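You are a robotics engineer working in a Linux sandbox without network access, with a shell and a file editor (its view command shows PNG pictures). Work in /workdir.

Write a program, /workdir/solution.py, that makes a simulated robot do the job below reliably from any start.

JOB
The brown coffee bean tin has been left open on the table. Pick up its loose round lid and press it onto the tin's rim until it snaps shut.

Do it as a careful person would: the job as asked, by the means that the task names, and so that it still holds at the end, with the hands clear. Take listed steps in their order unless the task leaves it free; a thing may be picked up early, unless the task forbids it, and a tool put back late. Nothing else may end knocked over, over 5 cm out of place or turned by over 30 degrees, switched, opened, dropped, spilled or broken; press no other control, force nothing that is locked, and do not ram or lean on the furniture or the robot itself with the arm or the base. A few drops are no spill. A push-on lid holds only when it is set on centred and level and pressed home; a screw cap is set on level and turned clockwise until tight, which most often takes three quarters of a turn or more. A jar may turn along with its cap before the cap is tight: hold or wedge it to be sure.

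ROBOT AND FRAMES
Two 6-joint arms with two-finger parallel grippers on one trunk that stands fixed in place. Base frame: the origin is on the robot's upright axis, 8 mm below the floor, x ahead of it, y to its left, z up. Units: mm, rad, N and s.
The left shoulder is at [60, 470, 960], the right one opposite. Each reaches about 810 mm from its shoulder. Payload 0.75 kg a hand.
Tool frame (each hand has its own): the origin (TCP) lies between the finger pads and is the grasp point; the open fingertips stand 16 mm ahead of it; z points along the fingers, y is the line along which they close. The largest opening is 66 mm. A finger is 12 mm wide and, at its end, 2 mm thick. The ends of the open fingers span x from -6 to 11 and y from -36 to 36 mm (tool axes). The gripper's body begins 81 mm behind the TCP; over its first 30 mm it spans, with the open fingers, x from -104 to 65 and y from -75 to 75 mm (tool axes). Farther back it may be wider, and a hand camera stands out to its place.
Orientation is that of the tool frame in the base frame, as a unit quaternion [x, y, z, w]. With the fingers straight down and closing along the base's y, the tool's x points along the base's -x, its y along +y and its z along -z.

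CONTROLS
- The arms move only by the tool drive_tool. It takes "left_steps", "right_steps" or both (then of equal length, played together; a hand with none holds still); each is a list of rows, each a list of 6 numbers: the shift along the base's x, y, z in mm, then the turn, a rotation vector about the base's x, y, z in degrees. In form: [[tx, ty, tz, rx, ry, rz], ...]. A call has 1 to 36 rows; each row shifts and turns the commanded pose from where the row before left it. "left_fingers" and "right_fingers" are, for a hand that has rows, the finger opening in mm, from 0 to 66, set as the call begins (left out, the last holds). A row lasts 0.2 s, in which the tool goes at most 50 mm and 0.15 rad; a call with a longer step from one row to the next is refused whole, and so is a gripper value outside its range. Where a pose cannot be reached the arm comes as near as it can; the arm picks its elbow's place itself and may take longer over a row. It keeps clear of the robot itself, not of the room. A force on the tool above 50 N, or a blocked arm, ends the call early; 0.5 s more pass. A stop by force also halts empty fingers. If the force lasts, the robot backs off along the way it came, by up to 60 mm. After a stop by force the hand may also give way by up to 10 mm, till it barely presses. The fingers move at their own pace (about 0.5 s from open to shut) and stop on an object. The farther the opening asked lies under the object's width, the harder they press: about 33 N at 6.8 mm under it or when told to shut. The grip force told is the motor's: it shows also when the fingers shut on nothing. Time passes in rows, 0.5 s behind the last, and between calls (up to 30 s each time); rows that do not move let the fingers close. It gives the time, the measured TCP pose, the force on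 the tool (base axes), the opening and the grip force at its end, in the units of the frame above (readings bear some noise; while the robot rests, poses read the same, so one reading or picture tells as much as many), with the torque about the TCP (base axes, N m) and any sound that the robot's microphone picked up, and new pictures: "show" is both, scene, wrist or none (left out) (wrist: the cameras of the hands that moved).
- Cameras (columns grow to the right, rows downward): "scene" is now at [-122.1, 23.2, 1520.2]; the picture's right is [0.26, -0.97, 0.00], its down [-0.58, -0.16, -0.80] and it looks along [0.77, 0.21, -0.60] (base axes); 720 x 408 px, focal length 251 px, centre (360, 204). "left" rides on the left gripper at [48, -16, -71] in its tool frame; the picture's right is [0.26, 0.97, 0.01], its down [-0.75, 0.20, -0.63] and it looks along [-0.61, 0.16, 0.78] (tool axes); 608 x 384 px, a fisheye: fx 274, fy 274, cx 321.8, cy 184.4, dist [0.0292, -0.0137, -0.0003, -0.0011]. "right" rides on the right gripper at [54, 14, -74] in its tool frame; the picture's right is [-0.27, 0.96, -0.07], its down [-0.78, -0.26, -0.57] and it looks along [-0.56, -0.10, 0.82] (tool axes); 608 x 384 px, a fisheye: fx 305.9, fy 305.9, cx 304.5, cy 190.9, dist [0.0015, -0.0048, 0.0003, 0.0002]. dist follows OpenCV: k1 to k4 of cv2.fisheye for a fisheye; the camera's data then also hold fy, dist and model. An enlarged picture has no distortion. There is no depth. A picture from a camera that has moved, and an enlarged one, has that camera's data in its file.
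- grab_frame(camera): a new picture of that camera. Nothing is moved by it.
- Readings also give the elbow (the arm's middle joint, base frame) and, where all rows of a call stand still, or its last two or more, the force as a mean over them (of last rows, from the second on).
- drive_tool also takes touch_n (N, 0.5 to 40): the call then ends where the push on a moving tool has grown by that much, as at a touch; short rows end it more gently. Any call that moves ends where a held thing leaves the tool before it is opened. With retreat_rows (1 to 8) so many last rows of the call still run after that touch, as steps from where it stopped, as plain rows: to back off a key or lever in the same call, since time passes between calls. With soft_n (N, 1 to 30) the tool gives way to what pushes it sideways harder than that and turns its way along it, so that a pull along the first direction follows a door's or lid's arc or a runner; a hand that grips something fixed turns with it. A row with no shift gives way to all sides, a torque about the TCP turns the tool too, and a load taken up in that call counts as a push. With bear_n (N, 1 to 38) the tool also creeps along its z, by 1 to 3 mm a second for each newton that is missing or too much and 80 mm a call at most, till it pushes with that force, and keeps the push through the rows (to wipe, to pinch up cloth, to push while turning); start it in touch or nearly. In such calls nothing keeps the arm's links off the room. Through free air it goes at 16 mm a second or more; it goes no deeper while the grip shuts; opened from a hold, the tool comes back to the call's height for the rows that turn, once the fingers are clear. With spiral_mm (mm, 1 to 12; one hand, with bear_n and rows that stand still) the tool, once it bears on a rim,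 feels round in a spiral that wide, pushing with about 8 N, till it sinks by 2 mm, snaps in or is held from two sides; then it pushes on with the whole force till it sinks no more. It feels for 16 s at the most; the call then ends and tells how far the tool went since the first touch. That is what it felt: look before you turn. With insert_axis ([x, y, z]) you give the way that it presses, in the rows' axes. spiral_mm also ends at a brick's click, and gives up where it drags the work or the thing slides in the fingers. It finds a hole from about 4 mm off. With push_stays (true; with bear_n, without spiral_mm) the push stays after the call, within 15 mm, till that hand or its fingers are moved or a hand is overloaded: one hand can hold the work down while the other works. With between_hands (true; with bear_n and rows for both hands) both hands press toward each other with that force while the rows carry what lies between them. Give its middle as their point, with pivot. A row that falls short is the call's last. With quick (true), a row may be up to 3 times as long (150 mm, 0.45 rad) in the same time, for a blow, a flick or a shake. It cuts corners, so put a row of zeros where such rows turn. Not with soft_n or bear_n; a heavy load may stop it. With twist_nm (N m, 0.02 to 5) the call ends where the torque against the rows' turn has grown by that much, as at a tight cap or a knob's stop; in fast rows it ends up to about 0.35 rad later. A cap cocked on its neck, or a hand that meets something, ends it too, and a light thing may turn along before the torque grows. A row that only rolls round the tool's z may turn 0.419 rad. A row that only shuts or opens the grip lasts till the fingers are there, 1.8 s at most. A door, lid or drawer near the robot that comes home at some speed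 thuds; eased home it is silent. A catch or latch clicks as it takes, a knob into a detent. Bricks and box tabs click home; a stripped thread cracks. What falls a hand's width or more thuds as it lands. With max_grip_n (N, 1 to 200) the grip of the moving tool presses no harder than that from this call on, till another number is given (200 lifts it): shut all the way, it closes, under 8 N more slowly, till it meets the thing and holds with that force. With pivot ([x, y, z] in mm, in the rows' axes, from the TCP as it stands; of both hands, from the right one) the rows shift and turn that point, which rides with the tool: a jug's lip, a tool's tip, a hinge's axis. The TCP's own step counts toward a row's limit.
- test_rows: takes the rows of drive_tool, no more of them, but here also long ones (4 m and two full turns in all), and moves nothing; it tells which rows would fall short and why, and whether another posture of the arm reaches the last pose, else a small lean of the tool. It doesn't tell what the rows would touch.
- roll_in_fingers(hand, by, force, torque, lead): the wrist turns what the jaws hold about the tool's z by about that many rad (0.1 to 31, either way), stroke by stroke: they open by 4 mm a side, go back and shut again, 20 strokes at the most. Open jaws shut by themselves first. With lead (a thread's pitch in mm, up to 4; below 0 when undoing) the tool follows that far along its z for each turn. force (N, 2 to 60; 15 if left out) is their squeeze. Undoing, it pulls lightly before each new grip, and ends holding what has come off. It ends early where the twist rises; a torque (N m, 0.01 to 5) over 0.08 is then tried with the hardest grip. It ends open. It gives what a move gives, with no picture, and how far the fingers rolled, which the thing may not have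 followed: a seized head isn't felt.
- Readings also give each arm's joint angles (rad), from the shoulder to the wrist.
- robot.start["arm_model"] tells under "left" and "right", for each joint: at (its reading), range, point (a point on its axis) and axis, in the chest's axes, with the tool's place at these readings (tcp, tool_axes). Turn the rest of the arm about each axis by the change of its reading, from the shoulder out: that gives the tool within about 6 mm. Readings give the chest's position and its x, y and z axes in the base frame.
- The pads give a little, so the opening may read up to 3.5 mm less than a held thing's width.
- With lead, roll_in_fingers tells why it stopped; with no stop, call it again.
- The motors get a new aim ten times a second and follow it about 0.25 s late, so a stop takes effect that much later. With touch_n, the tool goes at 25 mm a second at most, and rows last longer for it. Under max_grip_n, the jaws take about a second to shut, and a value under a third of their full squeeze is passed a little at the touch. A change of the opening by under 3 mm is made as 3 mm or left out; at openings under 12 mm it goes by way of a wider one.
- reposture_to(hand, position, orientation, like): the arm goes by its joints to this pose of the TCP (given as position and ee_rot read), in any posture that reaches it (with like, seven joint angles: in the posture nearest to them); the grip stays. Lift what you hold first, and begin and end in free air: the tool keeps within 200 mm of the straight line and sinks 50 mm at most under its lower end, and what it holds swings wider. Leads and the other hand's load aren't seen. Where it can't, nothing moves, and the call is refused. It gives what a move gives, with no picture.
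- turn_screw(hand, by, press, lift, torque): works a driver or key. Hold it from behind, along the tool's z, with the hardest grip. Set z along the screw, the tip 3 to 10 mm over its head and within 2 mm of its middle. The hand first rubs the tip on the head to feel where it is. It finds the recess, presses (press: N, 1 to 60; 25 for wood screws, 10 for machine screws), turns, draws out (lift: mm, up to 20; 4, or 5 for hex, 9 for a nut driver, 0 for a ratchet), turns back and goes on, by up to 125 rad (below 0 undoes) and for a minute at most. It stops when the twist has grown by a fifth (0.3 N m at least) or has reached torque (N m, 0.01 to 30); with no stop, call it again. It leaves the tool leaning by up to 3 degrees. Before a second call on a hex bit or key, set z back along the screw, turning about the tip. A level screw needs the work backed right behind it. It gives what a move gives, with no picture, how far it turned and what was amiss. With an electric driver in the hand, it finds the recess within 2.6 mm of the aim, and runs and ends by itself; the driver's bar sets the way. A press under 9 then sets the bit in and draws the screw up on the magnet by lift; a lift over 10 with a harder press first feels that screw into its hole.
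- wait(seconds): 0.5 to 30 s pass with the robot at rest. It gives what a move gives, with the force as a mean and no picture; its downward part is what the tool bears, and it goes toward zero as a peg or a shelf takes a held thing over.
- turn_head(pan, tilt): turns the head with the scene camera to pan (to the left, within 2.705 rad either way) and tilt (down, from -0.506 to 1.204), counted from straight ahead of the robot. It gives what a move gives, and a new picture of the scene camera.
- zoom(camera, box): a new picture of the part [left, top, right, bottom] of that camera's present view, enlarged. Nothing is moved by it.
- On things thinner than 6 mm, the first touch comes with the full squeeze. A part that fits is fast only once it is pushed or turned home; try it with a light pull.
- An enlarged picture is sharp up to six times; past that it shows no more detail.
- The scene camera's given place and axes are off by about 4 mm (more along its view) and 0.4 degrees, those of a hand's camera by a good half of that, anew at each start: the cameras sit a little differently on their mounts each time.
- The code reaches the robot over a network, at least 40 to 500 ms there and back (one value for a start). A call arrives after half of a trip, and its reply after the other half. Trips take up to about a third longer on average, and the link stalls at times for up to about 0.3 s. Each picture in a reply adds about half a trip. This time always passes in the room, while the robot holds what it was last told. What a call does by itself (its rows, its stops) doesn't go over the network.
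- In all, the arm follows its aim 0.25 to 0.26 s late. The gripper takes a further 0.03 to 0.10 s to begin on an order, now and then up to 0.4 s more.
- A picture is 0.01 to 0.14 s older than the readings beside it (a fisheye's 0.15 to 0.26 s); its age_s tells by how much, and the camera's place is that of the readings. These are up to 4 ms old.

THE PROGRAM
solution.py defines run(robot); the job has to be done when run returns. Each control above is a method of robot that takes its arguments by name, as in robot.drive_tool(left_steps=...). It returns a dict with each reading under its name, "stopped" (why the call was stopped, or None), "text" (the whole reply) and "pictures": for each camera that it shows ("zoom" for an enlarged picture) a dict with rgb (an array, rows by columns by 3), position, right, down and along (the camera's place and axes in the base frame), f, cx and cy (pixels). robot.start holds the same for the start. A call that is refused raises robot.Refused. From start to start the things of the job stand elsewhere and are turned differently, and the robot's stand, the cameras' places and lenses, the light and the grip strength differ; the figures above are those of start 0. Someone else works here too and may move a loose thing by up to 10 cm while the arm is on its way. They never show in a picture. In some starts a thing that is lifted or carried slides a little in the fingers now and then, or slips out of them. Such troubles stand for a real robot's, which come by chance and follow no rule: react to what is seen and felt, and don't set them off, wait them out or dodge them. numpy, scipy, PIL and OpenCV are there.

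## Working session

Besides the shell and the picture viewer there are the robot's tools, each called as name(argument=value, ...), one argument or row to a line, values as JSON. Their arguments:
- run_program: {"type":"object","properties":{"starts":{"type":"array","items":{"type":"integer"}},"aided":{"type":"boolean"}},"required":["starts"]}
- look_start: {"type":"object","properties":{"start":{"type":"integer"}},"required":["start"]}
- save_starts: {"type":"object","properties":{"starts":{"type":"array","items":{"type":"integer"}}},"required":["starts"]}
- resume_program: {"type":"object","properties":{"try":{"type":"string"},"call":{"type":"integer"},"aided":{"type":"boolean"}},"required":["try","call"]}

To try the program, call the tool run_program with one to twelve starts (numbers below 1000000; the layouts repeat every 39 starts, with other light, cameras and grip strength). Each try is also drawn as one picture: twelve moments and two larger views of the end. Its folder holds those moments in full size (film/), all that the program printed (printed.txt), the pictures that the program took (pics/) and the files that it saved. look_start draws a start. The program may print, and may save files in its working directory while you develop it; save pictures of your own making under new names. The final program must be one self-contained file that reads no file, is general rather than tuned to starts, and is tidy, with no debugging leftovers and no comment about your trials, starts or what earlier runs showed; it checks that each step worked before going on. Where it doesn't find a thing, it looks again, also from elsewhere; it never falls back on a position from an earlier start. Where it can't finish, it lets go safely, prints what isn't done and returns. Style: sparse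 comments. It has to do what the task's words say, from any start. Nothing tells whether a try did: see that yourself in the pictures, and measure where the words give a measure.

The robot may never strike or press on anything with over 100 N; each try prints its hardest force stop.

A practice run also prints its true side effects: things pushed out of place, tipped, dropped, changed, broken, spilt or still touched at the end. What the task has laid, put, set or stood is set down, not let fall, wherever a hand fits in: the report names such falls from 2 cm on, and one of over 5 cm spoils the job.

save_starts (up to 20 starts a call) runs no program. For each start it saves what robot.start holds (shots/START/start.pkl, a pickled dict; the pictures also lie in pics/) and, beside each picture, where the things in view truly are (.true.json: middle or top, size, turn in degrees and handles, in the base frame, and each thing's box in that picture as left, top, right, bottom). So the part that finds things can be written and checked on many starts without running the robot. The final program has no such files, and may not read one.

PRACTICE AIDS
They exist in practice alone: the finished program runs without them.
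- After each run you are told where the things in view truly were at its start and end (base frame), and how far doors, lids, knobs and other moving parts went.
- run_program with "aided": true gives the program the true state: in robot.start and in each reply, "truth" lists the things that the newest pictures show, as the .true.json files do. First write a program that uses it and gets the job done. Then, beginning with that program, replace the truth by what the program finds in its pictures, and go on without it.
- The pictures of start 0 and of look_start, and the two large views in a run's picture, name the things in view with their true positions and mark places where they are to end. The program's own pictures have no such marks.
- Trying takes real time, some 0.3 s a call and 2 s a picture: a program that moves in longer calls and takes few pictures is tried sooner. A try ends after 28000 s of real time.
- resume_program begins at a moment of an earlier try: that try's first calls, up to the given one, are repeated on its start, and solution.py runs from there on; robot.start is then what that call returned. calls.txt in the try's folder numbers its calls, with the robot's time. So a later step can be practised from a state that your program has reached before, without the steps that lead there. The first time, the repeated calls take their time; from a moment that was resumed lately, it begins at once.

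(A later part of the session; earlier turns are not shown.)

```bash
cd /workdir && cat src/c_arm.py src/d_plan.py
```

```text
class Arm:
    """One arm: its kinematics, and moves that make up for the sag and friction of its joints."""

    STIFFNESS = np.array([300.0, 185.0, 330.0, 190.0, 190.0, 190.0]) * 1000
    ZERO_ERROR = np.array([0.7, 0.7, 0.7, 2.5, 2.5, 2.5]) * DEG
    LEVEL_WRIST = np.array([0, 0, 2, 0, -1, np.pi / 2])
    FINGER = np.array([[2, 2, 10, 6], [0, 8, -10, 12], [0, 22, -40, 24], [0, 15, -70, 22]], float)
    PALM = np.array([[0, 55, -93, 25], [0, -55, -93, 25], [0, 0, -93, 30], [-82, 0, -115, 32], [-45, 0, -115, 25],
                     [0, 0, -135, 35], [0, 0, -170, 32], [0, 0, -200, 40]], float)

    def __init__(self, rig, name):
        self.rig, self.name = rig, name
        self.sign = 1 if name == "right" else -1
        model = rig.last["arm_model"][name]
        points = np.array(model["point"]) + rig.last["chest position"]
        self.shoulder = points[1]
        upper = points[3] - points[1]
        self.upper, self.fore = norm(upper), norm(points[5] - points[3])
        self.hand = norm(np.array(model["tcp"]) - model["point"][5])
        self.crank = np.arctan2(upper @ heading(self.sign * model["at"][0]), upper[2]) - model["at"][1]
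        self.range = np.delete(model["range"], 2, axis=0)
        self.zero, self.lean, self.bias, self.push = np.zeros(6), np.zeros(6), np.zeros((2, 6)), np.zeros(3)
        self.rest = self.solve(self.shoulder + [250, 0, 130], np.diag([-1.0, 1, -1]))
        self.level_zero = np.zeros(6)
        self.load = None
        self.lens_support = -1.0
        self.mount_camera(View(rig.last["pictures"][name]))
        self.guess_aim()

    def mount_camera(self, view):
        """The camera's pose on the hand, set right by the open fingers that show in its picture."""
        p, R = self.read_pose()
        fingers = fit(view, Fingers(p, R, self.opening), 2.5)
        if fingers.support > self.lens_support:
            self.lens_support = fingers.support
            self.lens = Body((view.p - (fingers.p if fingers.support > 0.5 else p)) @ R, R.T @ view.R)

    def guess_aim(self):
        self.goal, self.aim_known = self.q, False
        self.aim = self.pose(self.q - self.zero + self.band(self.q).mean(0))

    def calibrate(self, seen, known):
        """Shift the joints' zeros till a thing that the hand's camera saw is about where it is known to be."""
        q, p, R = self.q, self.p, self.R

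        def carried(change):
            new_p, new_R = self.pose(q + change)
            return seen.moved(new_p - p, rotvec(new_R @ R.T), p)

        def miss(change):
            body = carried(change)
            return np.r_[(body.p - known.p) / 3, (body.axis - known.axis) / DEG, change / self.ZERO_ERROR]

        change = least_squares(miss, np.zeros(6)).x
        self.set_zero(self.zero + change)
        return carried(change)

    def set_zero(self, zero):
        self.zero, self.goal = zero, self.goal + zero - self.zero

    def read(self, what):
        return np.array(self.rig.last[f"{self.name}_{what}"], float)

    def read_pose(self):
        return self.read("position"), Rotation.from_quat(self.read("ee_rot")).as_matrix()

    @property
    def q(self):
        rounded = np.delete(self.read("joint angles"), 2)
        exact = self.solve(*self.read_pose(), rounded, room=-0.1)
        return self.zero + (rounded if exact is None or norm(exact - rounded) > 0.05 else exact)

    @property
    def p(self):
        return self.pose(self.q)[0]

    @property
    def R(self):
        return self.pose(self.q)[1]

    @property
    def opening(self):
        return float(self.read("grip_width"))

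    def solve(self, p, R, near=None, room=0.1):
        """Joint angles that reach a pose with some room to their limits, or None."""
        w = p - self.hand * R[:, 2] - self.shoulder
        d = norm(w)
        if not 150 < d < self.upper + self.fore - max(200 * room, 0.1):
            return None
        rise = np.arcsin(w[2] / d)
        upper = rise + np.arccos((self.upper ** 2 + d * d - self.fore ** 2) / (2 * self.upper * d))
        fore = rise - np.arccos((self.fore ** 2 + d * d - self.upper ** 2) / (2 * self.fore * d))
        lift = np.pi / 2 - upper - self.crank
        M = Rotation.from_euler("ZY", [bearing(w), -fore]).as_matrix().T @ (R[:, ::-1] * [1, 1, -1])
        found = [np.array([self.sign * bearing(w), lift, np.pi / 2 - fore - lift,
                           self.sign * np.arctan2(s * M[1, 0], -s * M[2, 0]), s * np.arccos(np.clip(M[0, 0], -1, 1)),
                           self.sign * np.arctan2(s * M[0, 1], s * M[0, 2])]) for s in (1, -1)]
        q = min(found, key=lambda q: abs(q[3]) if near is None else norm(q - near))
        return q if np.minimum(q - self.range[:, 0], self.range[:, 1] - q).min() > room else None

    def chain(self, q):
        """Elbow, wrist and tool axes."""
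        s = self.sign
        lift = q[1] + self.crank
        elbow = self.shoulder + self.upper * (heading(s * q[0]) * np.sin(lift) + UP * np.cos(lift))
        F = Rotation.from_euler("ZY", [s * q[0], q[1] + q[2] - np.pi / 2]).as_matrix()
        M = F @ Rotation.from_euler("XYX", [s * q[3], q[4], s * q[5]]).as_matrix()
        return elbow, elbow + self.fore * F[:, 0], M[:, ::-1] * [-1, 1, 1]

    def pose(self, q):
        _, wrist, R = self.chain(q)
        return wrist + self.hand * R[:, 2], R

    def balls(self, q, opening):
        """Centres and radii of balls that fill the arm; the first four are the ends of the fingers."""
        elbow, wrist, R = self.chain(q)
        fingers = (self.FINGER + [0, opening / 2, 0, 0])[:, None] * [[1, 1, 1, 1], [1, -1, 1, 1]]
        hand = np.vstack([fingers.reshape(-1, 4), self.PALM, [*self.lens.place(-8 * UP), 18]])
        links = np.vstack([np.linspace(elbow, wrist, 6, endpoint=False), np.linspace(self.shoulder, elbow, 6)])
        centres = wrist + (hand[:, :3] + self.hand * UP) @ R.T
        return np.vstack([centres, links]), np.r_[hand[:, 3], np.full(len(links), 40.0)]

    def band(self, q):
        """How far the command leads each joint while it turns backward, and while it turns forward."""
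        elbow = np.sin(q[1] + q[2]) + 0.25 * np.sin(q[1] + q[2] + q[4])
        shoulder = 1.8 * np.sin(q[1] + self.crank) + elbow
        return self.bias + 1e-3 * np.array([[-2.3, -10 - 16.3 * shoulder, 5 - 18 * elbow, -6, -5, -6],
                                            [2.3, 8 - 6.2 * shoulder, 9 - 7 * elbow, 6, 3, 6]])

    def strain(self, q, force):
        """The lead of the joints that makes the fingertips push with a force."""
        if not np.any(force):
            return 0.0
        tips = np.array([p + TIP * R[:, 2] for p, R in map(self.pose, q + 1e-4 * np.eye(7, 6, -1))])
        return (tips[1:] - tips[0]) / 1e-4 @ force / self.STIFFNESS

    def drive(self, rows, fingers=None, **options):
        if fingers is not None:
            options[f"{self.name}_fingers"] = float(fingers)
        reply = self.rig.call("drive_tool", **{f"{self.name}_steps": np.asarray(rows, float).tolist()}, **options)
        if reply["stopped"] or "out of reach" in reply["text"] or "would meet" in reply["text"]:
            self.guess_aim()
            raise Setback(f"the {self.name} arm stopped short ({reply['stopped'] or 'out of reach'})")

    def follow(self, path, push=(0, 0, 0), free=True, **options):
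        """Lead the joints along a path, ending with a push. The first row takes up the slack."""
        origin = self.q
        path = np.vstack([origin, path])
        steps = np.diff(path, axis=0)
        turning = np.abs(steps).sum(0) > 8e-4
        pushes = np.linspace(self.push if np.any(push) else push, push, len(path))
        rows, aim = [], self.aim
        for q, step, force in zip(path, np.vstack([steps[:1], steps]), pushes):
            self.lean = np.where(turning & (step != 0), np.sign(step), self.lean)
            low, high = self.band(q)
            p, R = self.pose(q - self.zero + low + (high - low) * (self.lean + 1) / 2 + self.strain(q, force))
            shift, turn = p - aim[0], rotvec(R @ aim[1].T)
            parts = int(max(norm(shift) / 49, norm(turn) / 0.145)) + 1
            rows += [np.r_[shift, turn / DEG] / parts] * parts
            aim = p, R
        self.aim, self.goal, self.push = aim, path[-1], np.array(push, float)
        rows.append(np.zeros(6))
        for first in range(0, len(rows), 36):
            self.drive(rows[first:first + 36], **options)
        if free and not np.any(push):
            moved = (self.q - origin) * self.lean > 0.004
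            self.bias[(self.lean > 0).astype(int), range(6)] += 0.5 * moved * np.clip(self.goal - self.q, -0.012, 0.012)

    def line(self, q, p, R, step):
        """Joint path of a straight move."""
        path = [q]
        p0, R0 = self.pose(path[0])
        turn = rotvec(R @ R0.T)
        count = int(max(norm(p - p0) / step, norm(turn) / 0.05)) + 1
        for share in np.arange(1, count + 1) / count:
            q = self.solve(p0 + share * (p - p0), rot(share * turn) @ R0, path[-1], room=0.03)
            if q is None or np.abs(q - path[-1]).max() > 0.6:
                raise Setback(f"the {self.name} arm can't reach")
            path.append(q)
        return path[1:]

    def go(self, places, R=None, step=10.0, **options):
        path = [self.q]
        for p in np.atleast_2d(places):
            path += self.line(path[-1], p, self.pose(self.goal)[1] if R is None else R, step)
        self.follow(path[1:], **options)

    def shift(self, move, **options):
        self.go(self.pose(self.goal)[0] + move, **options)

    def settle(self):
        """A move by the joints leaves no doubt about the pose that the arm is told."""
        p, R = self.pose(self.goal - self.zero + self.band(self.goal).mean(0))
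        self.rig.call("reposture_to", hand=self.name, position=p.tolist(),
                      orientation=Rotation.from_matrix(R).as_quat().tolist(), like=np.insert(self.goal, 2, 0).tolist())
        self.aim, self.aim_known, self.bias = (p, R), True, np.zeros((2, 6))

    def grip(self, opening, rows=1, **options):
        self.drive(np.zeros((rows, 6)), opening, **options)


class Rig:
    """The robot with its newest readings and its cameras."""

    def __init__(self, robot):
        self.robot = robot
        self.last = dict(robot.start)
        self.sounds = []
        self.arms = Arm(self, "left"), Arm(self, "right")
        self.head = self.pan = None

    def call(self, name, **arguments):
        try:
            reply = getattr(self.robot, name)(**arguments)
        except self.robot.Refused as refusal:
            for arm in self.arms:
                arm.guess_aim()
            raise Setback(f"{name} was refused: {refusal}")
        self.last.update(reply)
        self.sounds += [line for line in reply["text"].splitlines() if line.startswith("heard")]
        return reply

    @property
    def snapped(self):
        return any("snap" in sound for sound in self.sounds)

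    def wide_view(self, pan):
        if pan != self.pan:
            self.head, self.pan = View(self.call("turn_head", pan=pan, tilt=0.86)["pictures"]["scene"]), pan
        return self.scene_view(WORKSPACE @ rot(1.3 * pan * UP).T)

    def scene_view(self, points, margin=0, hide_loads=True):
        """An enlarged picture from the head around the points, blind where the arms are."""
        pixels = self.head.project(points)
        low = np.clip(pixels.min(0) - margin, 0, self.head.size - 40)
        high = np.clip(pixels.max(0) + margin, low + 40, self.head.size)
        view = View(self.call("zoom", camera="scene", box=[*low.tolist(), *high.tolist()])["pictures"]["zoom"])
        for arm in self.arms:
            for centre, radius in zip(*arm.balls(arm.q, arm.opening)):
                view.blind |= view.cover(centre + (radius + 8) * CIRCLE[::4] @ view.R.T)
            if arm.load and hide_loads:
                view.blind |= arm.load.held_at(arm.p, arm.R).cover(view, 15)
        return view

    def hand_view(self, arm):
        """A picture from a hand's camera, blind where the fingers are and outside the lens's circle."""
        view = View(self.call("grab_frame", camera=arm.name)["pictures"][arm.name])
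        view.p, view.R = arm.p + arm.R @ arm.lens.p, arm.R @ arm.lens.R
        view.blind = view.all_rays @ view.R[:, 2] < np.cos(FISHEYE_FIELD)
        view.blind |= Fingers(arm.p, arm.R, arm.opening).cover(view, 4)
        return view


def cheapest(options, assess):
    """The best of some (cost, option) pairs. assess gives an option's further cost and its outcome."""
    best = (np.inf, None)
    for cost, option in sorted(options, key=lambda pair: pair[0]):
        if cost >= best[0]:
            break
        further, outcome = assess(*option)
        if cost + further < best[0]:
            best = (cost + further, outcome)
    return best


class Scene:
    """Where things are, and how the arms can get at them."""

    def __init__(self, arms):
        self.arms = arms
        self.tin = self.lid = self.edge = None
        self.others = []
        self.slippery = self.upturned = False
        self.setbacks = 0

    def room(self, points, tin=True, table=True):
        """Distance from the points to the robot's stand, the table and what stands on it."""
        gaps = [(points[:, 0] - STAND_FRONT, points[:, 2] - STAND_TOP)]
        if table and self.edge:
            gaps.append((-self.edge.depth(points), points[:, 2] - self.edge.p[2]))
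        for drum in self.others + [self.tin] * bool(tin and self.tin):
            gaps.append((norm(flat(points - drum.p)) - drum.radius, points[:, 2] - drum.p[2]))
        return np.min([np.hypot(np.maximum(a, 0), np.maximum(b, 0)) + np.minimum(np.maximum(a, b), 0)
                       for a, b in gaps], axis=0)

    def clearance(self, arm, q, opening, **touching):
        """The arm's least room; the fingertips may come near what touching switches off."""
        centres, radii = arm.balls(q, opening)
        room = np.r_[self.room(centres[:4], **touching), self.room(centres[4:])] - radii
        if arm.load and not touching:
            room = np.r_[room, self.room(arm.load.held_at(*arm.pose(q)).hull()[::6])]
        return room.min()

    def hardship(self, arm, places, R, opening, near=None, **touching):
        """The cost of working at these places with one attitude, and the posture for the first."""
        postures = []
        for p in places:
            postures.append(arm.solve(p, R, postures[0] if postures else near))
            if postures[-1] is None or np.abs(postures[-1] - postures[0]).max() > 1.3:
                return np.inf, None
        room = min(self.clearance(arm, q, opening, **touching) for q in postures)
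        bend = min(abs(q[4]) for q in postures)
        stretch = max(norm(arm.chain(q)[1] - arm.shoulder) for q in postures) - (arm.upper + arm.fore)
        if room < 6:
            return np.inf, None
        cost = 0.1 * max(0, 32 - room) ** 2 + 150 * max(0, 0.35 - bend) + 0.2 * max(0, stretch + 60)
        # Chance grows with the setbacks in a row, so that a plan that fails is not made over and over.
        return cost + RANDOM.uniform(0, 40 * np.clip(self.setbacks - 1, 0, 4)), postures[0]

    def plan_touch(self, middles, offsets, **touching):
        """How to set shut fingers on the lid at these places: the cost, and the arm, posture and offset."""
        def assess(arm, R, offset):
            places = [middle + offset - TIP * R[:, 2] + height * UP for height in (HOVER, 0) for middle in middles]
            cost, q = self.hardship(arm, places, R, 0, **touching)
            return cost, (arm, q, offset)

        # Flat fingers reach farther; the hand then rolls its camera up, to keep a knuckle off the lid.
        slants = [(75, 0), (65, 0), (55, 0), (48, 0), (55, 60), (48, 60), (40, 60), (32, 60)]
        options = []
        for arm, side, (dip, roll), skew in product(self.arms, (1, -1), slants, (0, 20, -20, 40, -40)):
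            reach = flat(np.mean(middles, axis=0) - arm.shoulder)
            R = attitude(bearing(reach) + skew * DEG, dip * DEG, side) @ rot(side * roll * DEG * UP)
            cost = 0.02 * (75 - dip) ** 2 + 0.3 * roll + 0.1 * abs(skew) + 0.01 * norm(reach)
            cost += 4 * (1 - R[:, 0] @ self.edge.inward)
            options += [(cost + 0.2 * norm(offset - offsets[0]), (arm, R, offset)) for offset in offsets]
        return cheapest(options, assess)

    def plan_slide(self, spot):
        """The cost of sliding the lid, and the arm, posture and offset; the offset is None for a push from behind."""
        offsets = [HOLD_BACK * self.edge.inward + aside * self.edge.along for aside in (0, 26, -26)]
        way = np.linspace(self.lid.p, spot, 3)
        cost, plan = self.plan_touch(way, offsets, table=False)
        if not self.slippery:
            return cost, plan
        behind = way - (self.lid.radius + 24) * unit(spot - self.lid.p) - 5 * UP
        pushing, push = self.plan_touch([way[0], *behind], [0 * UP], table=False)
        return (pushing, (*push[:2], None)) if push else (cost + 200, plan)

    def grasp_places(self, lid, R):
        """Where the tool looks from afar and from near, gets ready, slips over the rim, grips, and lifts to."""
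        skew = np.clip(bearing(R[:, 2] @ self.edge.R), -25 * DEG, 25 * DEG)
        inward = heading(bearing(self.edge.inward) + skew)
        around = lid.p - lid.radius * inward - lid.height / 2 * UP + (BITE - TIP - 8 * R[2, 2]) * R[:, 2] - 2 * R[:, 0]
        ready = around - 10 * unit(flat(R[:, 2])) - 10 * inward
        # The lower finger raises the near side till the lid lies along the fingers.
        slant = np.arctan(R[:, 1] @ inward / R[2, 1]) - 2 * DEG
        grip = around + 2 * lid.radius * (np.sin(slant) * UP + (1 - np.cos(slant)) * inward) + 6 * slant * inward
        return ready + 50 * UP - 10 * inward, ready + 25 * UP, ready, around, grip, grip + 30 * UP + 25 * inward

    def plan_grasp(self, spots):
        """The best of some (cost, place) pairs for the lid to be taken at, with the arm and its posture, or None."""
        def assess(arm, spot, R):
            places = self.grasp_places(self.lid.moved(spot - self.lid.p), R)
            cost, q = self.hardship(arm, places, R, JAWS_READY, arm.LEVEL_WRIST, table=False)
            lifted = spot + flat(places[5] - places[3])
            return cost + 5 * max(0, self.lid.radius + 15 - self.room(lifted[None], table=False)[0]), (spot, arm, q)

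        options = []
        for arm in self.arms:
            placing = self.plan_lay(arm, -arm.sign if self.upturned else arm.sign)[0]
            for (cost, spot), skew, dip in product(spots, range(-72, 73, 6), (8, 12, 16, 20, 24)):
                R = attitude(bearing(self.edge.inward) + skew * DEG, dip * DEG, arm.sign)
                options.append((cost + placing + 0.003 * skew ** 2 + 0.06 * (dip - 8) ** 2, (arm, spot, R)))
        return cheapest(options, assess)[1]

    def slide_spots(self, depth):
        """Places so far inside the table's edge that the lid can be slid to in a straight line, with their costs."""
        lid, edge = self.lid, self.edge
        nearest = lid.p - (edge.depth(lid.p) - depth) * edge.inward
        spots = []
        for aside in range(-200, 201, 25):
            spot = nearest + aside * edge.along
            room = self.room(np.linspace(lid.p, spot, 20), table=False) - lid.radius
            if room.min() > min(12, room[0] - 1):
                spots.append((self.plan_slide(spot)[0] + 0.08 * abs(aside), spot))
        return [(cost, spot) for cost, spot in spots if cost < np.inf]

    def next_spot(self):
        """Where to slide the lid: to the edge, or else sideways past what is in the way."""
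        plan = self.plan_grasp(self.slide_spots(LEDGE))
        if plan:
            return plan[0]
        spots = [spot for _, spot in self.slide_spots(max(self.edge.depth(self.lid.p), 60))]
        expect(spots, "the lid is out of reach")
        return max(spots, key=lambda spot: min(abs((spot - self.tin.p) @ self.edge.along), 130) - 0.1 * norm(spot))

    def plan_lay(self, arm, side):
        """How to lay the lid on the rim: the cost, and the posture to look from and the attitude to lay it with."""
        def assess(R):
            ahead = unit(flat(R[:, 2]))
            beside = self.tin.p - (self.tin.radius + 16) * ahead
            working = self.hardship(arm, [beside, beside - 35 * ahead], R, 40, arm.LEVEL_WRIST, tin=False)[0]
            dipped = attitude(bearing(ahead), 6 * DEG, side)
            looking, q = self.hardship(arm, [beside + 80 * UP - 10 * ahead], dipped, 12, arm.LEVEL_WRIST)
            return working + looking, (q, R)

        straight = bearing(self.tin.p - arm.shoulder)
        return cheapest([(0.002 * skew ** 2 + 10 * (dip + 9), [attitude(straight + skew * DEG, dip * DEG, side)])
                         for skew, dip in product(range(-80, 81, 10), (-9, -6, -3, 0))], assess)

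    def plan_press(self):
        """The arm, posture and offset to press with; a lid too far off is pressed short of its middle."""
        near = unit(flat(min((arm.shoulder - self.lid.p for arm in self.arms), key=norm)))
        for short in (0, 12, 24):
            plan = self.plan_touch([self.lid.p], [flat(self.tin.p - self.lid.p) / 2 + short * near], tin=False)[1]
            if plan:
                return plan
        raise Setback("the tin is out of reach")

    def route(self, arm, goal, opening):
        """A joint path to the goal that keeps clear, by way of raised postures if need be."""
        def escapes(q):
            p, R = arm.pose(q)
            ways = [(arm.solve(p - back * unit(flat(R[:, 2])) + up * UP, R, q, room=0.05))
                    for back, up in ((0, 60), (0, 150), (60, 30), (60, 130), (30, 230), (140, 160))]
            return [[]] + [[way] for way in ways if way is not None]

        def assess(*stops):
            path = [start]
            for stop in stops:
                span = max(norm(arm.pose(stop)[0] - arm.pose(path[-1])[0]) / 32, np.abs(stop - path[-1]).max() / 0.1)
                path += list(np.linspace(path[-1], stop, int(span) + 2)[1:])
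            tips = np.array([arm.pose(q)[0] for q in path])
            room = np.array([self.clearance(arm, q, opening) for q in path])
            wanted = np.minimum(40, np.minimum(room[0] + 0.15 * norm(tips - tips[0]), room[-1] + 0.15 * norm(tips - tips[-1])))
            return max(0, (wanted - room).max() - 3) ** 2, path[1:]

        start = arm.q
        ways = [out + back + [goal] for out, back in product(escapes(start), escapes(goal))]
        return cheapest([(np.abs(np.diff([start] + way, axis=0)).sum(), way) for way in ways], assess)[1]
```

```bash
cd /workdir && cat src/e_task.py
```

```text
class Job(Rig, Scene):
    def __init__(self, robot):
        Rig.__init__(self, robot)
        Scene.__init__(self, self.arms)
        self.deeper = 0.0
        self.regrips = self.lays = self.nudges = 0
        self.way_back = None

    def travel(self, arm, goal, fingers=None):
        opening = max(arm.opening, fingers or 0)
        arm.follow(self.route(arm, goal, opening), fingers=fingers, free=arm.aim_known)

    def rest(self, arm):
        """Take the arm out of the way; with the lid in hand, only straight up."""
        if arm.load:
            arm.grip(0, 3)
        if arm.opening < 3:
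            arm.load = None
        if arm.load:
            arm.go(np.r_[arm.p[:2], self.tin.p[2] + 120], free=arm.aim_known)
        elif np.abs(arm.q - arm.zero - arm.rest).max() > 0.1:
            self.travel(arm, arm.rest + arm.zero)
        if not arm.aim_known:
            arm.settle()
        arm.set_zero(arm.level_zero if arm.load else np.zeros(6))

    def look_closely(self, drum, shift, hide=None):
        view = self.scene_view(drum.hull(), 16)
        return fit(view, drum, shift, hidden=hide and hide.cover(view, 3))

    def confirm(self, drum, hide=None):
        now = self.look_closely(drum, [15, 15, 0], hide)
        self.note("confirm", None, now.p - drum.p, now.support, now.seen)
        expect(now.seen < 0.3 or now.support < 0.6 or norm(now.p - drum.p) < 7, "things have been moved")

    def survey(self):
        """Find the tin and, unless a hand has it, the lid."""
        holding = any(arm.load for arm in self.arms)
        tin_found = False
        for pan in (0.0, 0.35, -0.35):
            wide = self.wide_view(pan)
            close = self.spot_tin(wide)
            if close is None:
                continue
            tin_found = True
            self.lid = None if holding else self.spot_lid_on_tin(close) or find_lid(wide, self.tin)
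            self.spot_surroundings(wide)
            self.note("survey", None, pan, self.tin.p, self.tin.support, self.lid and self.lid.p, self.lid and self.edge and self.edge.depth(self.lid.p), *[o.p for o in self.others])
            if self.edge and (holding or self.lid):
                return
        expect(tin_found, "the brown tin is not in sight")
        expect(self.edge, "the table's edge is not in sight")
        self.lid = self.lid or self.look_behind_tin()

    def spot_tin(self, wide):
        """Note where the tin is and give the close picture of it, or None."""
        looks = [self.look_at_tin(self.tin)] if self.tin else []
        if not looks or looks[0][0].support < 0.65:
            guess = find_tin(wide)
            looks += [self.look_at_tin(guess)] if guess else []
        tin, view = max(looks, key=lambda look: look[0].support, default=(None, None))
        if tin is None or tin.support < 0.45:
            return None
        self.tin = tin
        return view

    def look_at_tin(self, guess):
        """The tin's height is taken from the first look, when no lid is on it."""
        view = self.scene_view(guess.hull(), 16)
        if self.tin is None:
            return best_fit(view, guess, 8), view
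        place = view.on_level(view.project(guess.p - 60 * UP), self.tin.p[2] - 60) + 60 * UP
        return fit_tin_body(view, self.tin.moved(place - self.tin.p), [10, 10, 0]), view

    def spot_lid_on_tin(self, view):
        lid = find_lid_on_tin(view, self.tin)
        brown, uneven = face_colour(view, lid, view.blind)
        self.note("on tin", None, lid.p - self.tin.p, lid.axis / DEG, lid.support, brown, uneven)
        return lid if lid.support > 0.5 and brown > 0.8 and uneven < 0.33 else None

    def spot_surroundings(self, view):
        hidden = np.any([view.blind] + [drum.cover(view, 6) for drum in (self.tin, self.lid) if drum], axis=0)
        self.edge = self.edge or find_edge(view, (self.lid or self.tin).p, self.tin.p[2] - self.tin.height, hidden)
        if self.edge:
            self.others = find_other_tins(view, self.tin, self.edge, hidden)

    def look_behind_tin(self):
        away = unit(flat(self.tin.p - self.head.p))
        for beyond, aside in ((70, 0), (30, 90), (30, -90)):
            above = self.tin.p + beyond * away + aside * np.cross(UP, away) + 40 * UP
            plan = self.plan_touch([above], [0 * UP])[1]
            if plan is None:
                continue
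            arm, q, _ = plan
            self.travel(arm, q, fingers=0)
            view = self.hand_view(arm)
            self.rest(arm)
            tin = fit(view, self.tin, 14, 3 * DEG)
            lid = find_lid(view, tin, 2 * DEG)
            self.note("behind", arm, tin.p - self.tin.p, tin.support, lid and lid.p)
            if lid:
                return Drum(self.tin.p + flat(lid.p - tin.p) + (lid.height - tin.height) * UP, lid.radius, lid.height)
        raise Setback("the lid is not in sight")

    def sight(self, arm, what, guess, shift, find):
        """Find a thing with the hand's camera, from farther off if need be. Gives the picture too."""
        for least, move in ((0.65, None), (0.6, 15 * UP - 20 * arm.R[:, 2]), (0.45, 10 * UP - 15 * arm.R[:, 0])):
            if move is not None:
                arm.shift(move)
            view = self.hand_view(arm)
            found = find(view)
            self.note("sight", arm, what, shift, found.p - guess.p, found.axis / DEG, found.support, found.seen)
            if found.support > least and found.seen > 0.25 and norm(found.p - guess.p) < 12 + 2.5 * shift:
                return view, found
        raise Setback(f"the {what} is not where it was")

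    def see_lid(self, arm, lid, shift):
        return self.sight(arm, "lid", lid, shift, lambda view: best_fit(view, lid, shift, 3 * DEG, self.tin.cover(view, 5)))

    def see_open_tin(self, arm, tin, shift):
        def find(view):
            guess = OpenTin(tin.p, tin.radius, tin.height, tin.R)
            return best_fit(view, guess, shift, 3 * DEG, arm.load.held_at(arm.p, arm.R).cover(view, 5))

        self.check_hold(arm)
        return arm.calibrate(self.sight(arm, "tin", tin, shift, find)[1], self.tin)

    def see_top(self, arm, lid, shift):
        return arm.calibrate(self.sight(arm, "lid", lid, shift, lambda view: best_fit(view, lid, shift, 3 * DEG))[1], self.lid)

    def touch(self, arm, p):
        """Let the fingertips down on what lies at about p, till they bear on it lightly."""
        arm.go(p + 9 * UP, step=6)
        while arm.p[2] > p[2] - 14:
            before = arm.p[2]
            arm.go(np.r_[p[:2], before - 1], step=0.6, push=-3 * UP)
            if before - arm.p[2] < 1:
                return
        raise Setback("the fingers met nothing")

    def drag(self, arm, p, move):
        """Draw the lid along with the fingertips set on top of it."""
        self.touch(arm, p)
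        self.note("touch", arm, arm.p - p)
        end = arm.p + move
        arm.go(arm.p, push=-5 * UP)
        arm.go(end, step=4, push=2 * unit(move) - 5 * UP)
        arm.go(arm.p + 8 * UP, step=3, free=False)

    def shove(self, arm, lid, move):
        """Push the lid along with the fingertips let down behind its rim."""
        way = unit(move)
        tips = WEDGE @ arm.R.T
        level = tips[:, 2].min() + 7.5
        tips = tips[tips[:, 2] < level]
        front = np.average(tips, axis=0, weights=np.exp(tips @ way / 2))
        p = lid.p + lid.radius * (lid.axis @ way * UP - way) - np.r_[front[:2], level]
        arm.go([p - 14 * way + 35 * UP, p - 14 * way], step=6)
        self.note("shove", arm)
        arm.go(p + move, step=3, free=False)
        arm.shift(15 * UP - 8 * way, step=5)

    def slide(self, spot):
        """Move the lid over the table to the spot, or a stroke nearer to it."""
        arm, q, offset = self.plan_slide(spot)[1]
        R = arm.pose(q)[1]
        self.travel(arm, q, fingers=0)
        lid = arm.calibrate(self.see_lid(arm, self.lid, 14)[1], self.lid)
        on_top = (0 if offset is None else offset) - TIP * R[:, 2]
        arm.go(lid.p + on_top + 40 * UP, R)
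        view, lid = self.see_lid(arm, lid, 4)
        guess = self.edge.moved(lid.p - self.lid.p).moved(0, turn_between(UP, lid.axis), lid.p)
        edge = fit(view, guess, [8, 8, 0], yaw=2 * DEG, hidden=lid.cover(view, 3) | self.tin.cover(view, 5))
        self.note("slide", arm, edge.depth(lid.p), self.edge.depth(self.lid.p), edge.support, spot - self.lid.p, arm.zero / DEG, np.arcsin(-R[2, 2]) / DEG)
        if edge.support < 0.5 or guess.depth(lid.p) > 110:
            edge = guess
        move = flat(spot - self.lid.p) - (edge.depth(lid.p) - self.edge.depth(self.lid.p)) * self.edge.inward
        if offset is None:
            move *= min(1, 60 / norm(move))
            self.shove(arm, lid, move)
        else:
            move -= 45 * unit(move) * (norm(move) > 130)
            self.drag(arm, lid.p + on_top, move)
        arm.go(lid.p + move + on_top + 40 * UP)
        try:
            slid = self.see_lid(arm, lid.moved(move), 6)[1]
        except Setback:
            self.slippery = True
            raise
        self.slippery |= norm(flat(lid.p + move - slid.p)) > 5 + 0.25 * norm(move)
        self.note("after", arm, edge.depth(slid.p))
        self.rest(arm)
        now = self.look_closely(self.lid.moved(move), [8, 8, 1], self.tin)
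        error = self.edge.depth(now.p) - edge.depth(slid.p)
        if now.support > 0.6 and abs(error) < 10:
            self.edge = self.edge.moved(error * self.edge.inward)

    def pick(self, arm, q):
        """Take the lid by its faces where it juts out over the table's edge."""
        R = arm.pose(q)[1]
        self.travel(arm, q, fingers=JAWS_READY)
        self.confirm(self.lid, self.tin)
        lid = arm.calibrate(self.see_lid(arm, self.lid, 14)[1], self.lid)
        arm.go(self.grasp_places(lid, R)[1], R)
        lid = arm.calibrate(self.see_lid(arm, lid, 3)[1], self.lid)
        self.note("near", arm, np.arcsin(-R[2, 2]) / DEG, bearing(R[:, 2] @ self.edge.R) / DEG, lid.p - self.lid.p, arm.zero / DEG)
        ready, around, grip, lifted = np.add(self.grasp_places(lid, R)[2:], self.deeper * R[:, 2])
        arm.go(ready, R, step=6)
        arm.go(around, step=5)
        self.note("around", arm)
        arm.go(grip, step=5)
        arm.grip(0, 3)
        arm.go(lifted, step=6)
        self.note("lifted", arm)
        if arm.opening < 3:
            self.deeper = min(self.deeper + 2.5, 5)
            raise Setback("the fingers missed the lid")
        level = attitude(bearing(R[:, 2]), 0, np.sign(R[2, 1]))
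        held = level.T @ rot([np.pi * self.upturned, 0, 0])
        arm.load = Drum(flat(lid.p - around) @ level + lid.height / 2 * held[:, 2], lid.radius, lid.height, held)
        inward = (LEDGE + 10 - self.edge.depth(self.lid.p)) * self.edge.inward
        arm.level_zero, self.lays = arm.zero, 0
        self.way_back = arm.goal, grip + inward, around + inward, ready

    def put_back(self, arm):
        lifted, grip, around, ready = self.way_back
        arm.set_zero(arm.level_zero)
        self.travel(arm, lifted)
        arm.go(grip, step=6, free=False)
        arm.load = None
        arm.go(around, step=4, fingers=JAWS_READY + 6)
        arm.go(ready - 10 * unit(flat(arm.R[:, 2])), step=5)

    def check_hold(self, arm):
        expect(arm.opening > 3, "the lid slipped out of the fingers")
        if arm.opening < FLAT_HOLD and self.regrips < 3:
            self.note("droop", arm)
            self.regrips += 1
            self.deeper -= 2.5
            self.put_back(arm)
            raise Setback("the lid hung askew in the fingers")

    def lay_place(self, R, load, tin):
        """Where the tool has the lid just over the rim and the lower fingertip at the tin's wall, and the way in."""
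        corners = np.array([[-4, 0, 16], [9, 0, 16]]) @ R.T - load.height / 2 * np.sign(R[2, 1]) * R[:, 1]
        tip = corners.mean(0)
        inward = unit(flat(R @ load.p - tip))
        return tin.p - tip - (tin.radius + np.ptp(corners @ inward) / 2) * inward - 3.5 * UP, inward

    def aim_lid(self, arm, R, tin):
        """The same, set right by where the head sees the held lid over the tin: it can swivel in the fingers."""
        p, held = arm.p + self.tin.p - tin.p, arm.R
        guess = arm.load.held_at(p, held)
        view = self.scene_view(np.vstack([self.tin.hull(), guess.ring(1.5)]), 10, hide_loads=False)
        lid = best_fit(view, guess, [7, 7, 1], 3 * DEG, self.tin.cover(view, 2))
        self.note("head", arm, lid.p - guess.p, (lid.axis - guess.axis) / DEG, lid.support, lid.seen)
        expect(lid.support > 0.5 or lid.seen < 0.2, "the lid has shifted in the fingers")
        if lid.seen < 0.2:
            return self.lay_place(R, arm.load, tin)
        pad, ray = p + TIP * held[:, 2] + lid.height / 2 * guess.axis, unit(lid.p - view.p)
        lid = lid.moved((pad - lid.p) @ lid.axis / (ray @ lid.axis) * ray)
        load = lid.moved(-p, rotvec(held.T), p)
        place, inward = self.lay_place(R, load, tin)
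        short = (tin.p - place - R @ load.p) @ inward
        self.note("aim", arm, guess.p - 6 * guess.axis - self.tin.p, lid.p - 6 * lid.axis - self.tin.p, arm.load.p, load.p, short)
        return place + np.clip((short - LAY_SHORT) / 2, -3, 3) * inward, inward

    def ease(self, arm):
        """Where the rim holds the hand up, stop bearing on it."""
        goal = arm.pose(arm.goal)[0]
        if arm.p[2] > goal[2] + 2.5:
            self.note("ease", arm)
            arm.go(np.r_[goal[:2], arm.p[2] + 1.5], step=2, free=False)

    def lay(self, arm):
        """Set the lid on the rim a little short of the middle, so that the lower finger comes free, and seat it."""
        self.lays += 1
        side = np.sign(arm.load.axis[1])
        plan = self.plan_lay(arm, side)[1]
        expect(plan, "the tin is out of reach")
        q, R = plan
        ahead = unit(flat(R[:, 2]))
        self.check_hold(arm)
        self.travel(arm, q)
        self.confirm(self.tin)
        tin = self.see_open_tin(arm, self.tin, 14)
        arm.go(tin.p - (tin.radius + 26) * ahead - 5 * R[:, 0] + 42 * UP, R)
        tin = self.see_open_tin(arm, tin, 4)
        place, inward = self.lay_place(R, arm.load, tin)
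        arm.go(place - 7 * inward + 16 * UP, R, step=6)
        self.check_hold(arm)
        place, inward = self.aim_lid(arm, R, tin)
        arm.go([place - 7 * inward + 12 * UP, place - 7 * inward], step=3, free=False)
        self.note("over", arm, np.arcsin(-R[2, 2]) / DEG, inward * 10)
        self.ease(arm)
        arm.shift(7 * inward, step=2, free=False)
        self.note("in", arm)
        self.ease(arm)
        arm.grip(LID_HEIGHT + 6)
        arm.shift(-3 * ahead, fingers=40, free=False)
        self.note("open", arm)
        arm.shift(-27 * ahead, step=5)
        arm.grip(0, 3)
        expect(arm.opening < 3, "the lid stayed in the fingers")
        arm.load, self.nudges = None, 0
        if side == arm.sign:
            arm.level_zero = arm.zero
        arm.shift(10 * UP - 30 * ahead, R=attitude(bearing(ahead), 3 * DEG, side))
        self.seat(arm, tin.p - self.tin.p)

    def seat(self, arm, drift):
        """Push the side of the lid that juts out toward the tin, till the lid drops over the rim.

        The drift is how far from the head's figures the arm finds things here.
        """
        for overrun in (3, 5.5, 8):
            view = self.scene_view(self.tin.hull(), 16)
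            tin = fit_tin_body(view, self.tin, [5, 5, 0])
            expect(tin.support > 0.4, "the tin is not where it was")
            self.tin = tin
            lid = self.spot_lid_on_tin(view)
            expect(lid, "the lid is not on the tin")
            out = unit(jut(lid, tin))
            if norm(jut(lid, tin)) < SEATED or out @ arm.R[:, 2] > -0.2:
                return
            # The fingertips follow the skirt, which rises as the lid nears its seat.
            reach = max(norm(flat(lid.p - tin.p)), 10) + 12
            way = [tin.p + drift + (lid.radius + NOSE_RADIUS + gap) * out - low * UP - arm.R @ NOSE
                   for gap, low in ((reach, 0.45 * reach + 2), (15, 8.5), (-overrun, 4.5))]
            arm.go([way[0] + 8 * out, way[0]], step=8)
            arm.go(way[1:], step=2.5, free=False)
            self.note("pushed", arm, overrun, jut(lid, tin))
            arm.go([way[-1] + 15 * out, way[-1] + 15 * out - 50 * arm.R[:, 2] + 10 * UP], step=7)

    def hover(self, arm, q, offset):
        """Bring the shut fingers over the lid on the tin. Gives the lid as seen there, and the place to touch it."""
        R = arm.pose(q)[1]
        on_top = offset - TIP * R[:, 2] - 2 * R[:, 0]
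        self.travel(arm, q, fingers=0)
        lid = self.see_top(arm, self.lid, 14)
        arm.go(lid.p + on_top + 35 * UP, R)
        lid = self.see_top(arm, lid, 4)
        return lid, lid.p + on_top

    def straighten(self):
        """Bring a lid that lies askew onto its seat, from above."""
        self.nudges += 1
        out = unit(jut(self.lid, self.tin))
        move = -(norm(flat(self.lid.p - self.tin.p)) + 2 * self.nudges) * out
        plan = self.plan_touch([self.lid.p, self.lid.p + (self.lid.radius + 30) * out], [0 * UP], tin=False)[1]
        self.note("straighten", None, move, plan and np.arcsin(-plan[0].pose(plan[1])[1][2, 2]) / DEG)
        if plan:
            self.shove(plan[0], self.hover(*plan)[0], move)
        else:
            plan = self.plan_press()
            self.drag(plan[0], self.hover(*plan)[1], move)

    def press(self):
        """Press on the lid's middle, harder and harder till it snaps."""
        arm, q, offset = self.plan_press()
        p = self.hover(arm, q, offset)[1]
        self.touch(arm, p)
        self.nudges = 0
        for force in (6, 9, 12, 15, 18, 22, 26, 30, 33, 36, 39, 42):
            snapped = self.snapped
            arm.go(np.r_[p[:2], arm.p[2]], push=-force * UP)
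            self.note("force", arm, force, self.snapped)
            if snapped or self.snapped and force > 22 or norm(arm.read("force")) > 45:
                break
        self.note("pressed", arm, force, arm.p - p)
        for share in (0.6, 0.2):
            arm.go(np.r_[p[:2], arm.p[2]], push=-share * force * UP)
        arm.go(arm.p + 15 * UP, step=3, free=False)

    def advance(self):
        """Look with the hands clear, then take the step that is due. Tells whether the tin is shut."""
        for arm in self.arms:
            self.rest(arm)
        self.survey()
        holder = next((arm for arm in self.arms if arm.load), None)
        if holder and self.lays < 3:
            self.lay(holder)
        elif holder:
            self.put_back(holder)
        elif self.lid.p[2] < self.tin.p[2] - 50:
            view = self.scene_view(self.lid.hull(), 16)
            self.sounds, self.upturned = [], shows_hollow(view, self.lid, view.blind | self.tin.cover(view, 3))
            plan = self.edge.depth(self.lid.p) < LEDGE + 11 and self.plan_grasp([(0, self.lid.p)])
            if plan:
                self.pick(*plan[1:])
                self.lay(plan[1])
            else:
                self.slide(self.next_spot())
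        elif self.snapped:
            return True
        elif norm(jut(self.lid, self.tin)) > SEATED and self.nudges < 3:
            self.straighten()
        else:
            self.press()
        return False

    def note(self, *what):
        pass

    def run(self):
        trouble = "the lid has not snapped"
        for _ in range(30):
            try:
                if self.advance():
                    print("The lid has snapped shut on the tin.")
                    return
                self.setbacks = 0
            except Setback as setback:
                trouble = setback
                self.setbacks += 1
                self.note("SETBACK", None, setback)
        for arm in self.arms:
            with suppress(Setback):
                if arm.load and arm.opening > 3:
                    self.put_back(arm)
                self.rest(arm)
        print(f"Not done: the tin is not shut; {trouble}.")


def run(robot):
    Job(robot).run()
```

```bash
cd /workdir && cat src/dbg.py src/dbg2.py rel.py ed.py && sh mk.sh dbg && ls runs | tail -3
```

```text
np.set_printoptions(precision=1,suppress=True,linewidth=200)
TR={}
def tr(r):
    for x in r.get('truth',[]):
        if x['name'].startswith('kenya'): TR['tin']=x
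        if x['name'].startswith('brazil'): TR['other']=x
    for x in r.get('truth',[]):
        if x['name']=='lid' and max(x['size'])>80:
            if x['centre'][2]>800 and x['tilt']==0 and x['centre'][1]>80 and 'tin' in TR and norm(np.subtract(x['centre'],TR['tin']['centre'])[:2])>70: continue
            TR['lid']=x
    return TR
def extra(r):
    return [l for l in r['text'].split('\n') if l and not l.startswith(('left_','right_','chest','head','time','left j','right j')) and 'of its own' not in l]
def sh(a,tag=''):
    R=a.R;r=a.rig.last
    t=tr(r)
    print(tag,'t',r['time_s'],'p',a.p,'err',a.p-a.pose(a.goal)[0],'dq',(1e3*(a.q-a.goal)).round().astype(int),'dip %.1f'%(-np.degrees(np.arcsin(R[2,2]))),'F',a.read('force').round().astype(int),'w',a.opening,extra(r) or '',[(k,[int(v) for v in t[k]['centre']],t[k]['tilt']) for k in('lid','tin') if k in t])
def zm(rig,P,w=35):
    cam=View(rig.call('grab_frame',camera='scene')['pictures']['scene']) if not hasattr(rig,'cam') else rig.cam
    tr(rig.last)
    rig.cam=cam
    u,v=cam.project(P)
    return rig.call('zoom',camera='scene',box=[u-w,v-w,u+w,v+w])
def bear(A,pts,M,fs):
    rows=[]
    for P,ff in zip(pts,fs):
        q=A.solve(P,M,A.q);A.goal=q
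        lo,hi=A.band(q)
        p,Rr=A.pose(q+lo+(hi-lo)*(A.lean+1)/2+A.strain(q,ff))
        rows.append([*(p-A.aim[0]),*rotvec(Rr@A.aim[1].T)/DEG]);A.aim=p,Rr
    return extra(A.rig.call('drive_tool',**{A.name+'_steps':np.array(rows).tolist()}))

import pickle
def _f(x):
    if isinstance(x,np.ndarray): return '['+' '.join('%.1f'%v for v in x)+']'
    if isinstance(x,(float,np.floating)): return '%.2f'%x
    return str(x)
LOG=open('log.txt','w')
NC=[0]
def _note(self,tag,arm=None,*what):
    t=TR
    s='#%d %s '%(NC[0],tag)
    if arm: s+='%s p%s err%s F%s w%.1f | '%(arm.name[0],_f(arm.p),_f(arm.p-arm.pose(arm.goal)[0]),arm.read('force').round().astype(int),arm.opening)
    s+=' '.join(_f(x) for x in what)+' || '+' '.join('%s%s/%d'%(k,[int(v) for v in t[k]['centre']],t[k]['tilt']) for k in('lid','tin') if k in t)
    print(s,file=LOG,flush=True)
Job.note=_note
_call=Rig.call
def call(self,name,**k):
    r=_call(self,name,**k);NC[0]+=1;tr(r)
    e=extra(r) if name in('drive_tool','reposture_to') else None
    if e: print('#%d'%NC[0],e,file=LOG,flush=True)
    return r
Rig.call=call
_fit=fit
def fit(view,body,*a,**k):
    b=_fit(view,body,*a,**k)
    if not hasattr(view,'im'): view.im=np.ascontiguousarray(view.rgb[...,::-1].astype('u1'));view.n=NC[0];view.k=0
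    view.im[cv2.morphologyEx(view.blind.astype('u1'),cv2.MORPH_GRADIENT,np.ones((2,2)))>0]=(255,0,255)
    c=(0,255,0) if b.support>0.6 else (0,0,255)
    for u in b.trace(view)[1]: cv2.circle(view.im,tuple(int(x) for x in np.clip(u*16,-1e5,1e5)),12,c,-1,cv2.LINE_AA,4)
    cv2.putText(view.im,'%s %.2f %.2f'%(type(b).__name__,b.support,b.seen),(3,34+14*view.k),0,.45,c,1);view.k+=1
    cv2.imwrite('fit%03d.jpg'%view.n,view.im,[cv2.IMWRITE_JPEG_QUALITY,92])
    return b

FL=open('follow.txt','w')
_follow=Arm.follow
def follow(self,path,push=(0,0,0),free=True,**k):
    q0=self.q;b=self.bias.copy()
    _follow(self,path,push,free,**k)
    if free and not np.any(push):
        P=np.vstack([q0,path])
        print(NC[0],self.sign,*[ '%.2f'%(1e3*x) for x in np.r_[self.goal-self.zero,self.goal-q0,P[-1]-P[-2],self.goal-self.q,b[(self.lean>0).astype(int),range(6)],self.lean/1e3]],file=FL,flush=True)
Arm.follow=follow

def _dump(v,tag,*more):
    pickle.dump((dict(p=v.p,R=v.R,f=v.f,c=v.c,dist=v.dist,size=v.size,blind=np.packbits(v.blind),rgb=cv2.imencode('.png',v.rgb.round().astype('u1'))[1]),dict(TR),[m and (m.p,m.R) for m in more]),open('%s%03d.pkl'%(tag,NC[0]),'wb'))
_flot=find_lid_on_tin
def find_lid_on_tin(view,tin,*a,**k):
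    _dump(view,'on',tin)
    return _flot(view,tin,*a,**k)
_sv=Rig.scene_view
def scene_view(self,*a,**k):
    v=_sv(self,*a,**k);_dump(v,'head',self.tin,self.lid,self.edge);return v
Rig.scene_view=scene_view
_bf=best_fit
def best_fit(view,body,shift,tilt=0.0,hidden=None):
    r=_bf(view,body,shift,tilt,hidden)
    if view.dist is not None and body.height>50 or view.dist is None and body.height<50:
        _dump(view,'tin' if body.height>50 else 'held',body,r)
    return r
import sys,re,glob
# usage: rel.py run pattern [starts]
run,pat=sys.argv[1:3]
for d in sorted(glob.glob(f'/workdir/runs/{run}_start*'),key=lambda d:int(d.split('start')[1])):
    s=d.split('start')[1]
    if sys.argv[3:] and s not in sys.argv[3:]: continue
    print('==',s)
    for l in open(d+'/log.txt'):
        if not re.search(r'^#\d+ ('+pat+')',l): continue
        l=re.sub(r' F\[[^]]*\]| p\[[^]]*\]','',l.strip());l=re.sub(r' 5[67]\.\d\] (\d\.\d\d)',r'] \1',l)
        m=re.search(r'lid\[(.*?)\]/(\d+) tin\[(.*?)\]/(\d+)',l)
        if m:
            a,b=eval(m[1]),eval(m[3])
            if abs(a[0]-b[0])+abs(a[1]-b[1])<80: l=l[:m.start()]+'d%s/%s t%s/%s'%([x-y for x,y in zip(a,b)],m[2],list(b[:2]),m[4])
        print(l.replace(', ',' ')[:200])
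def sub(f,*pairs):
    s=open(f).read()
    for a,b in pairs:
        assert s.count(a)==1,(f,a,s.count(a))
        s=s.replace(a,b)
    open(f,'w').write(s)
def between(f,a,b,new):
    s=open(f).read();i=s.index(a);j=s.index(b,i) if b else len(s)
    open(f,'w').write(s[:i]+new+s[j:])
A,B,C,D,T=['/workdir/src/'+x+'.py' for x in('a_head','b_vision','c_arm','d_plan','e_task')]
038_start7
038_start8
038_start9
```

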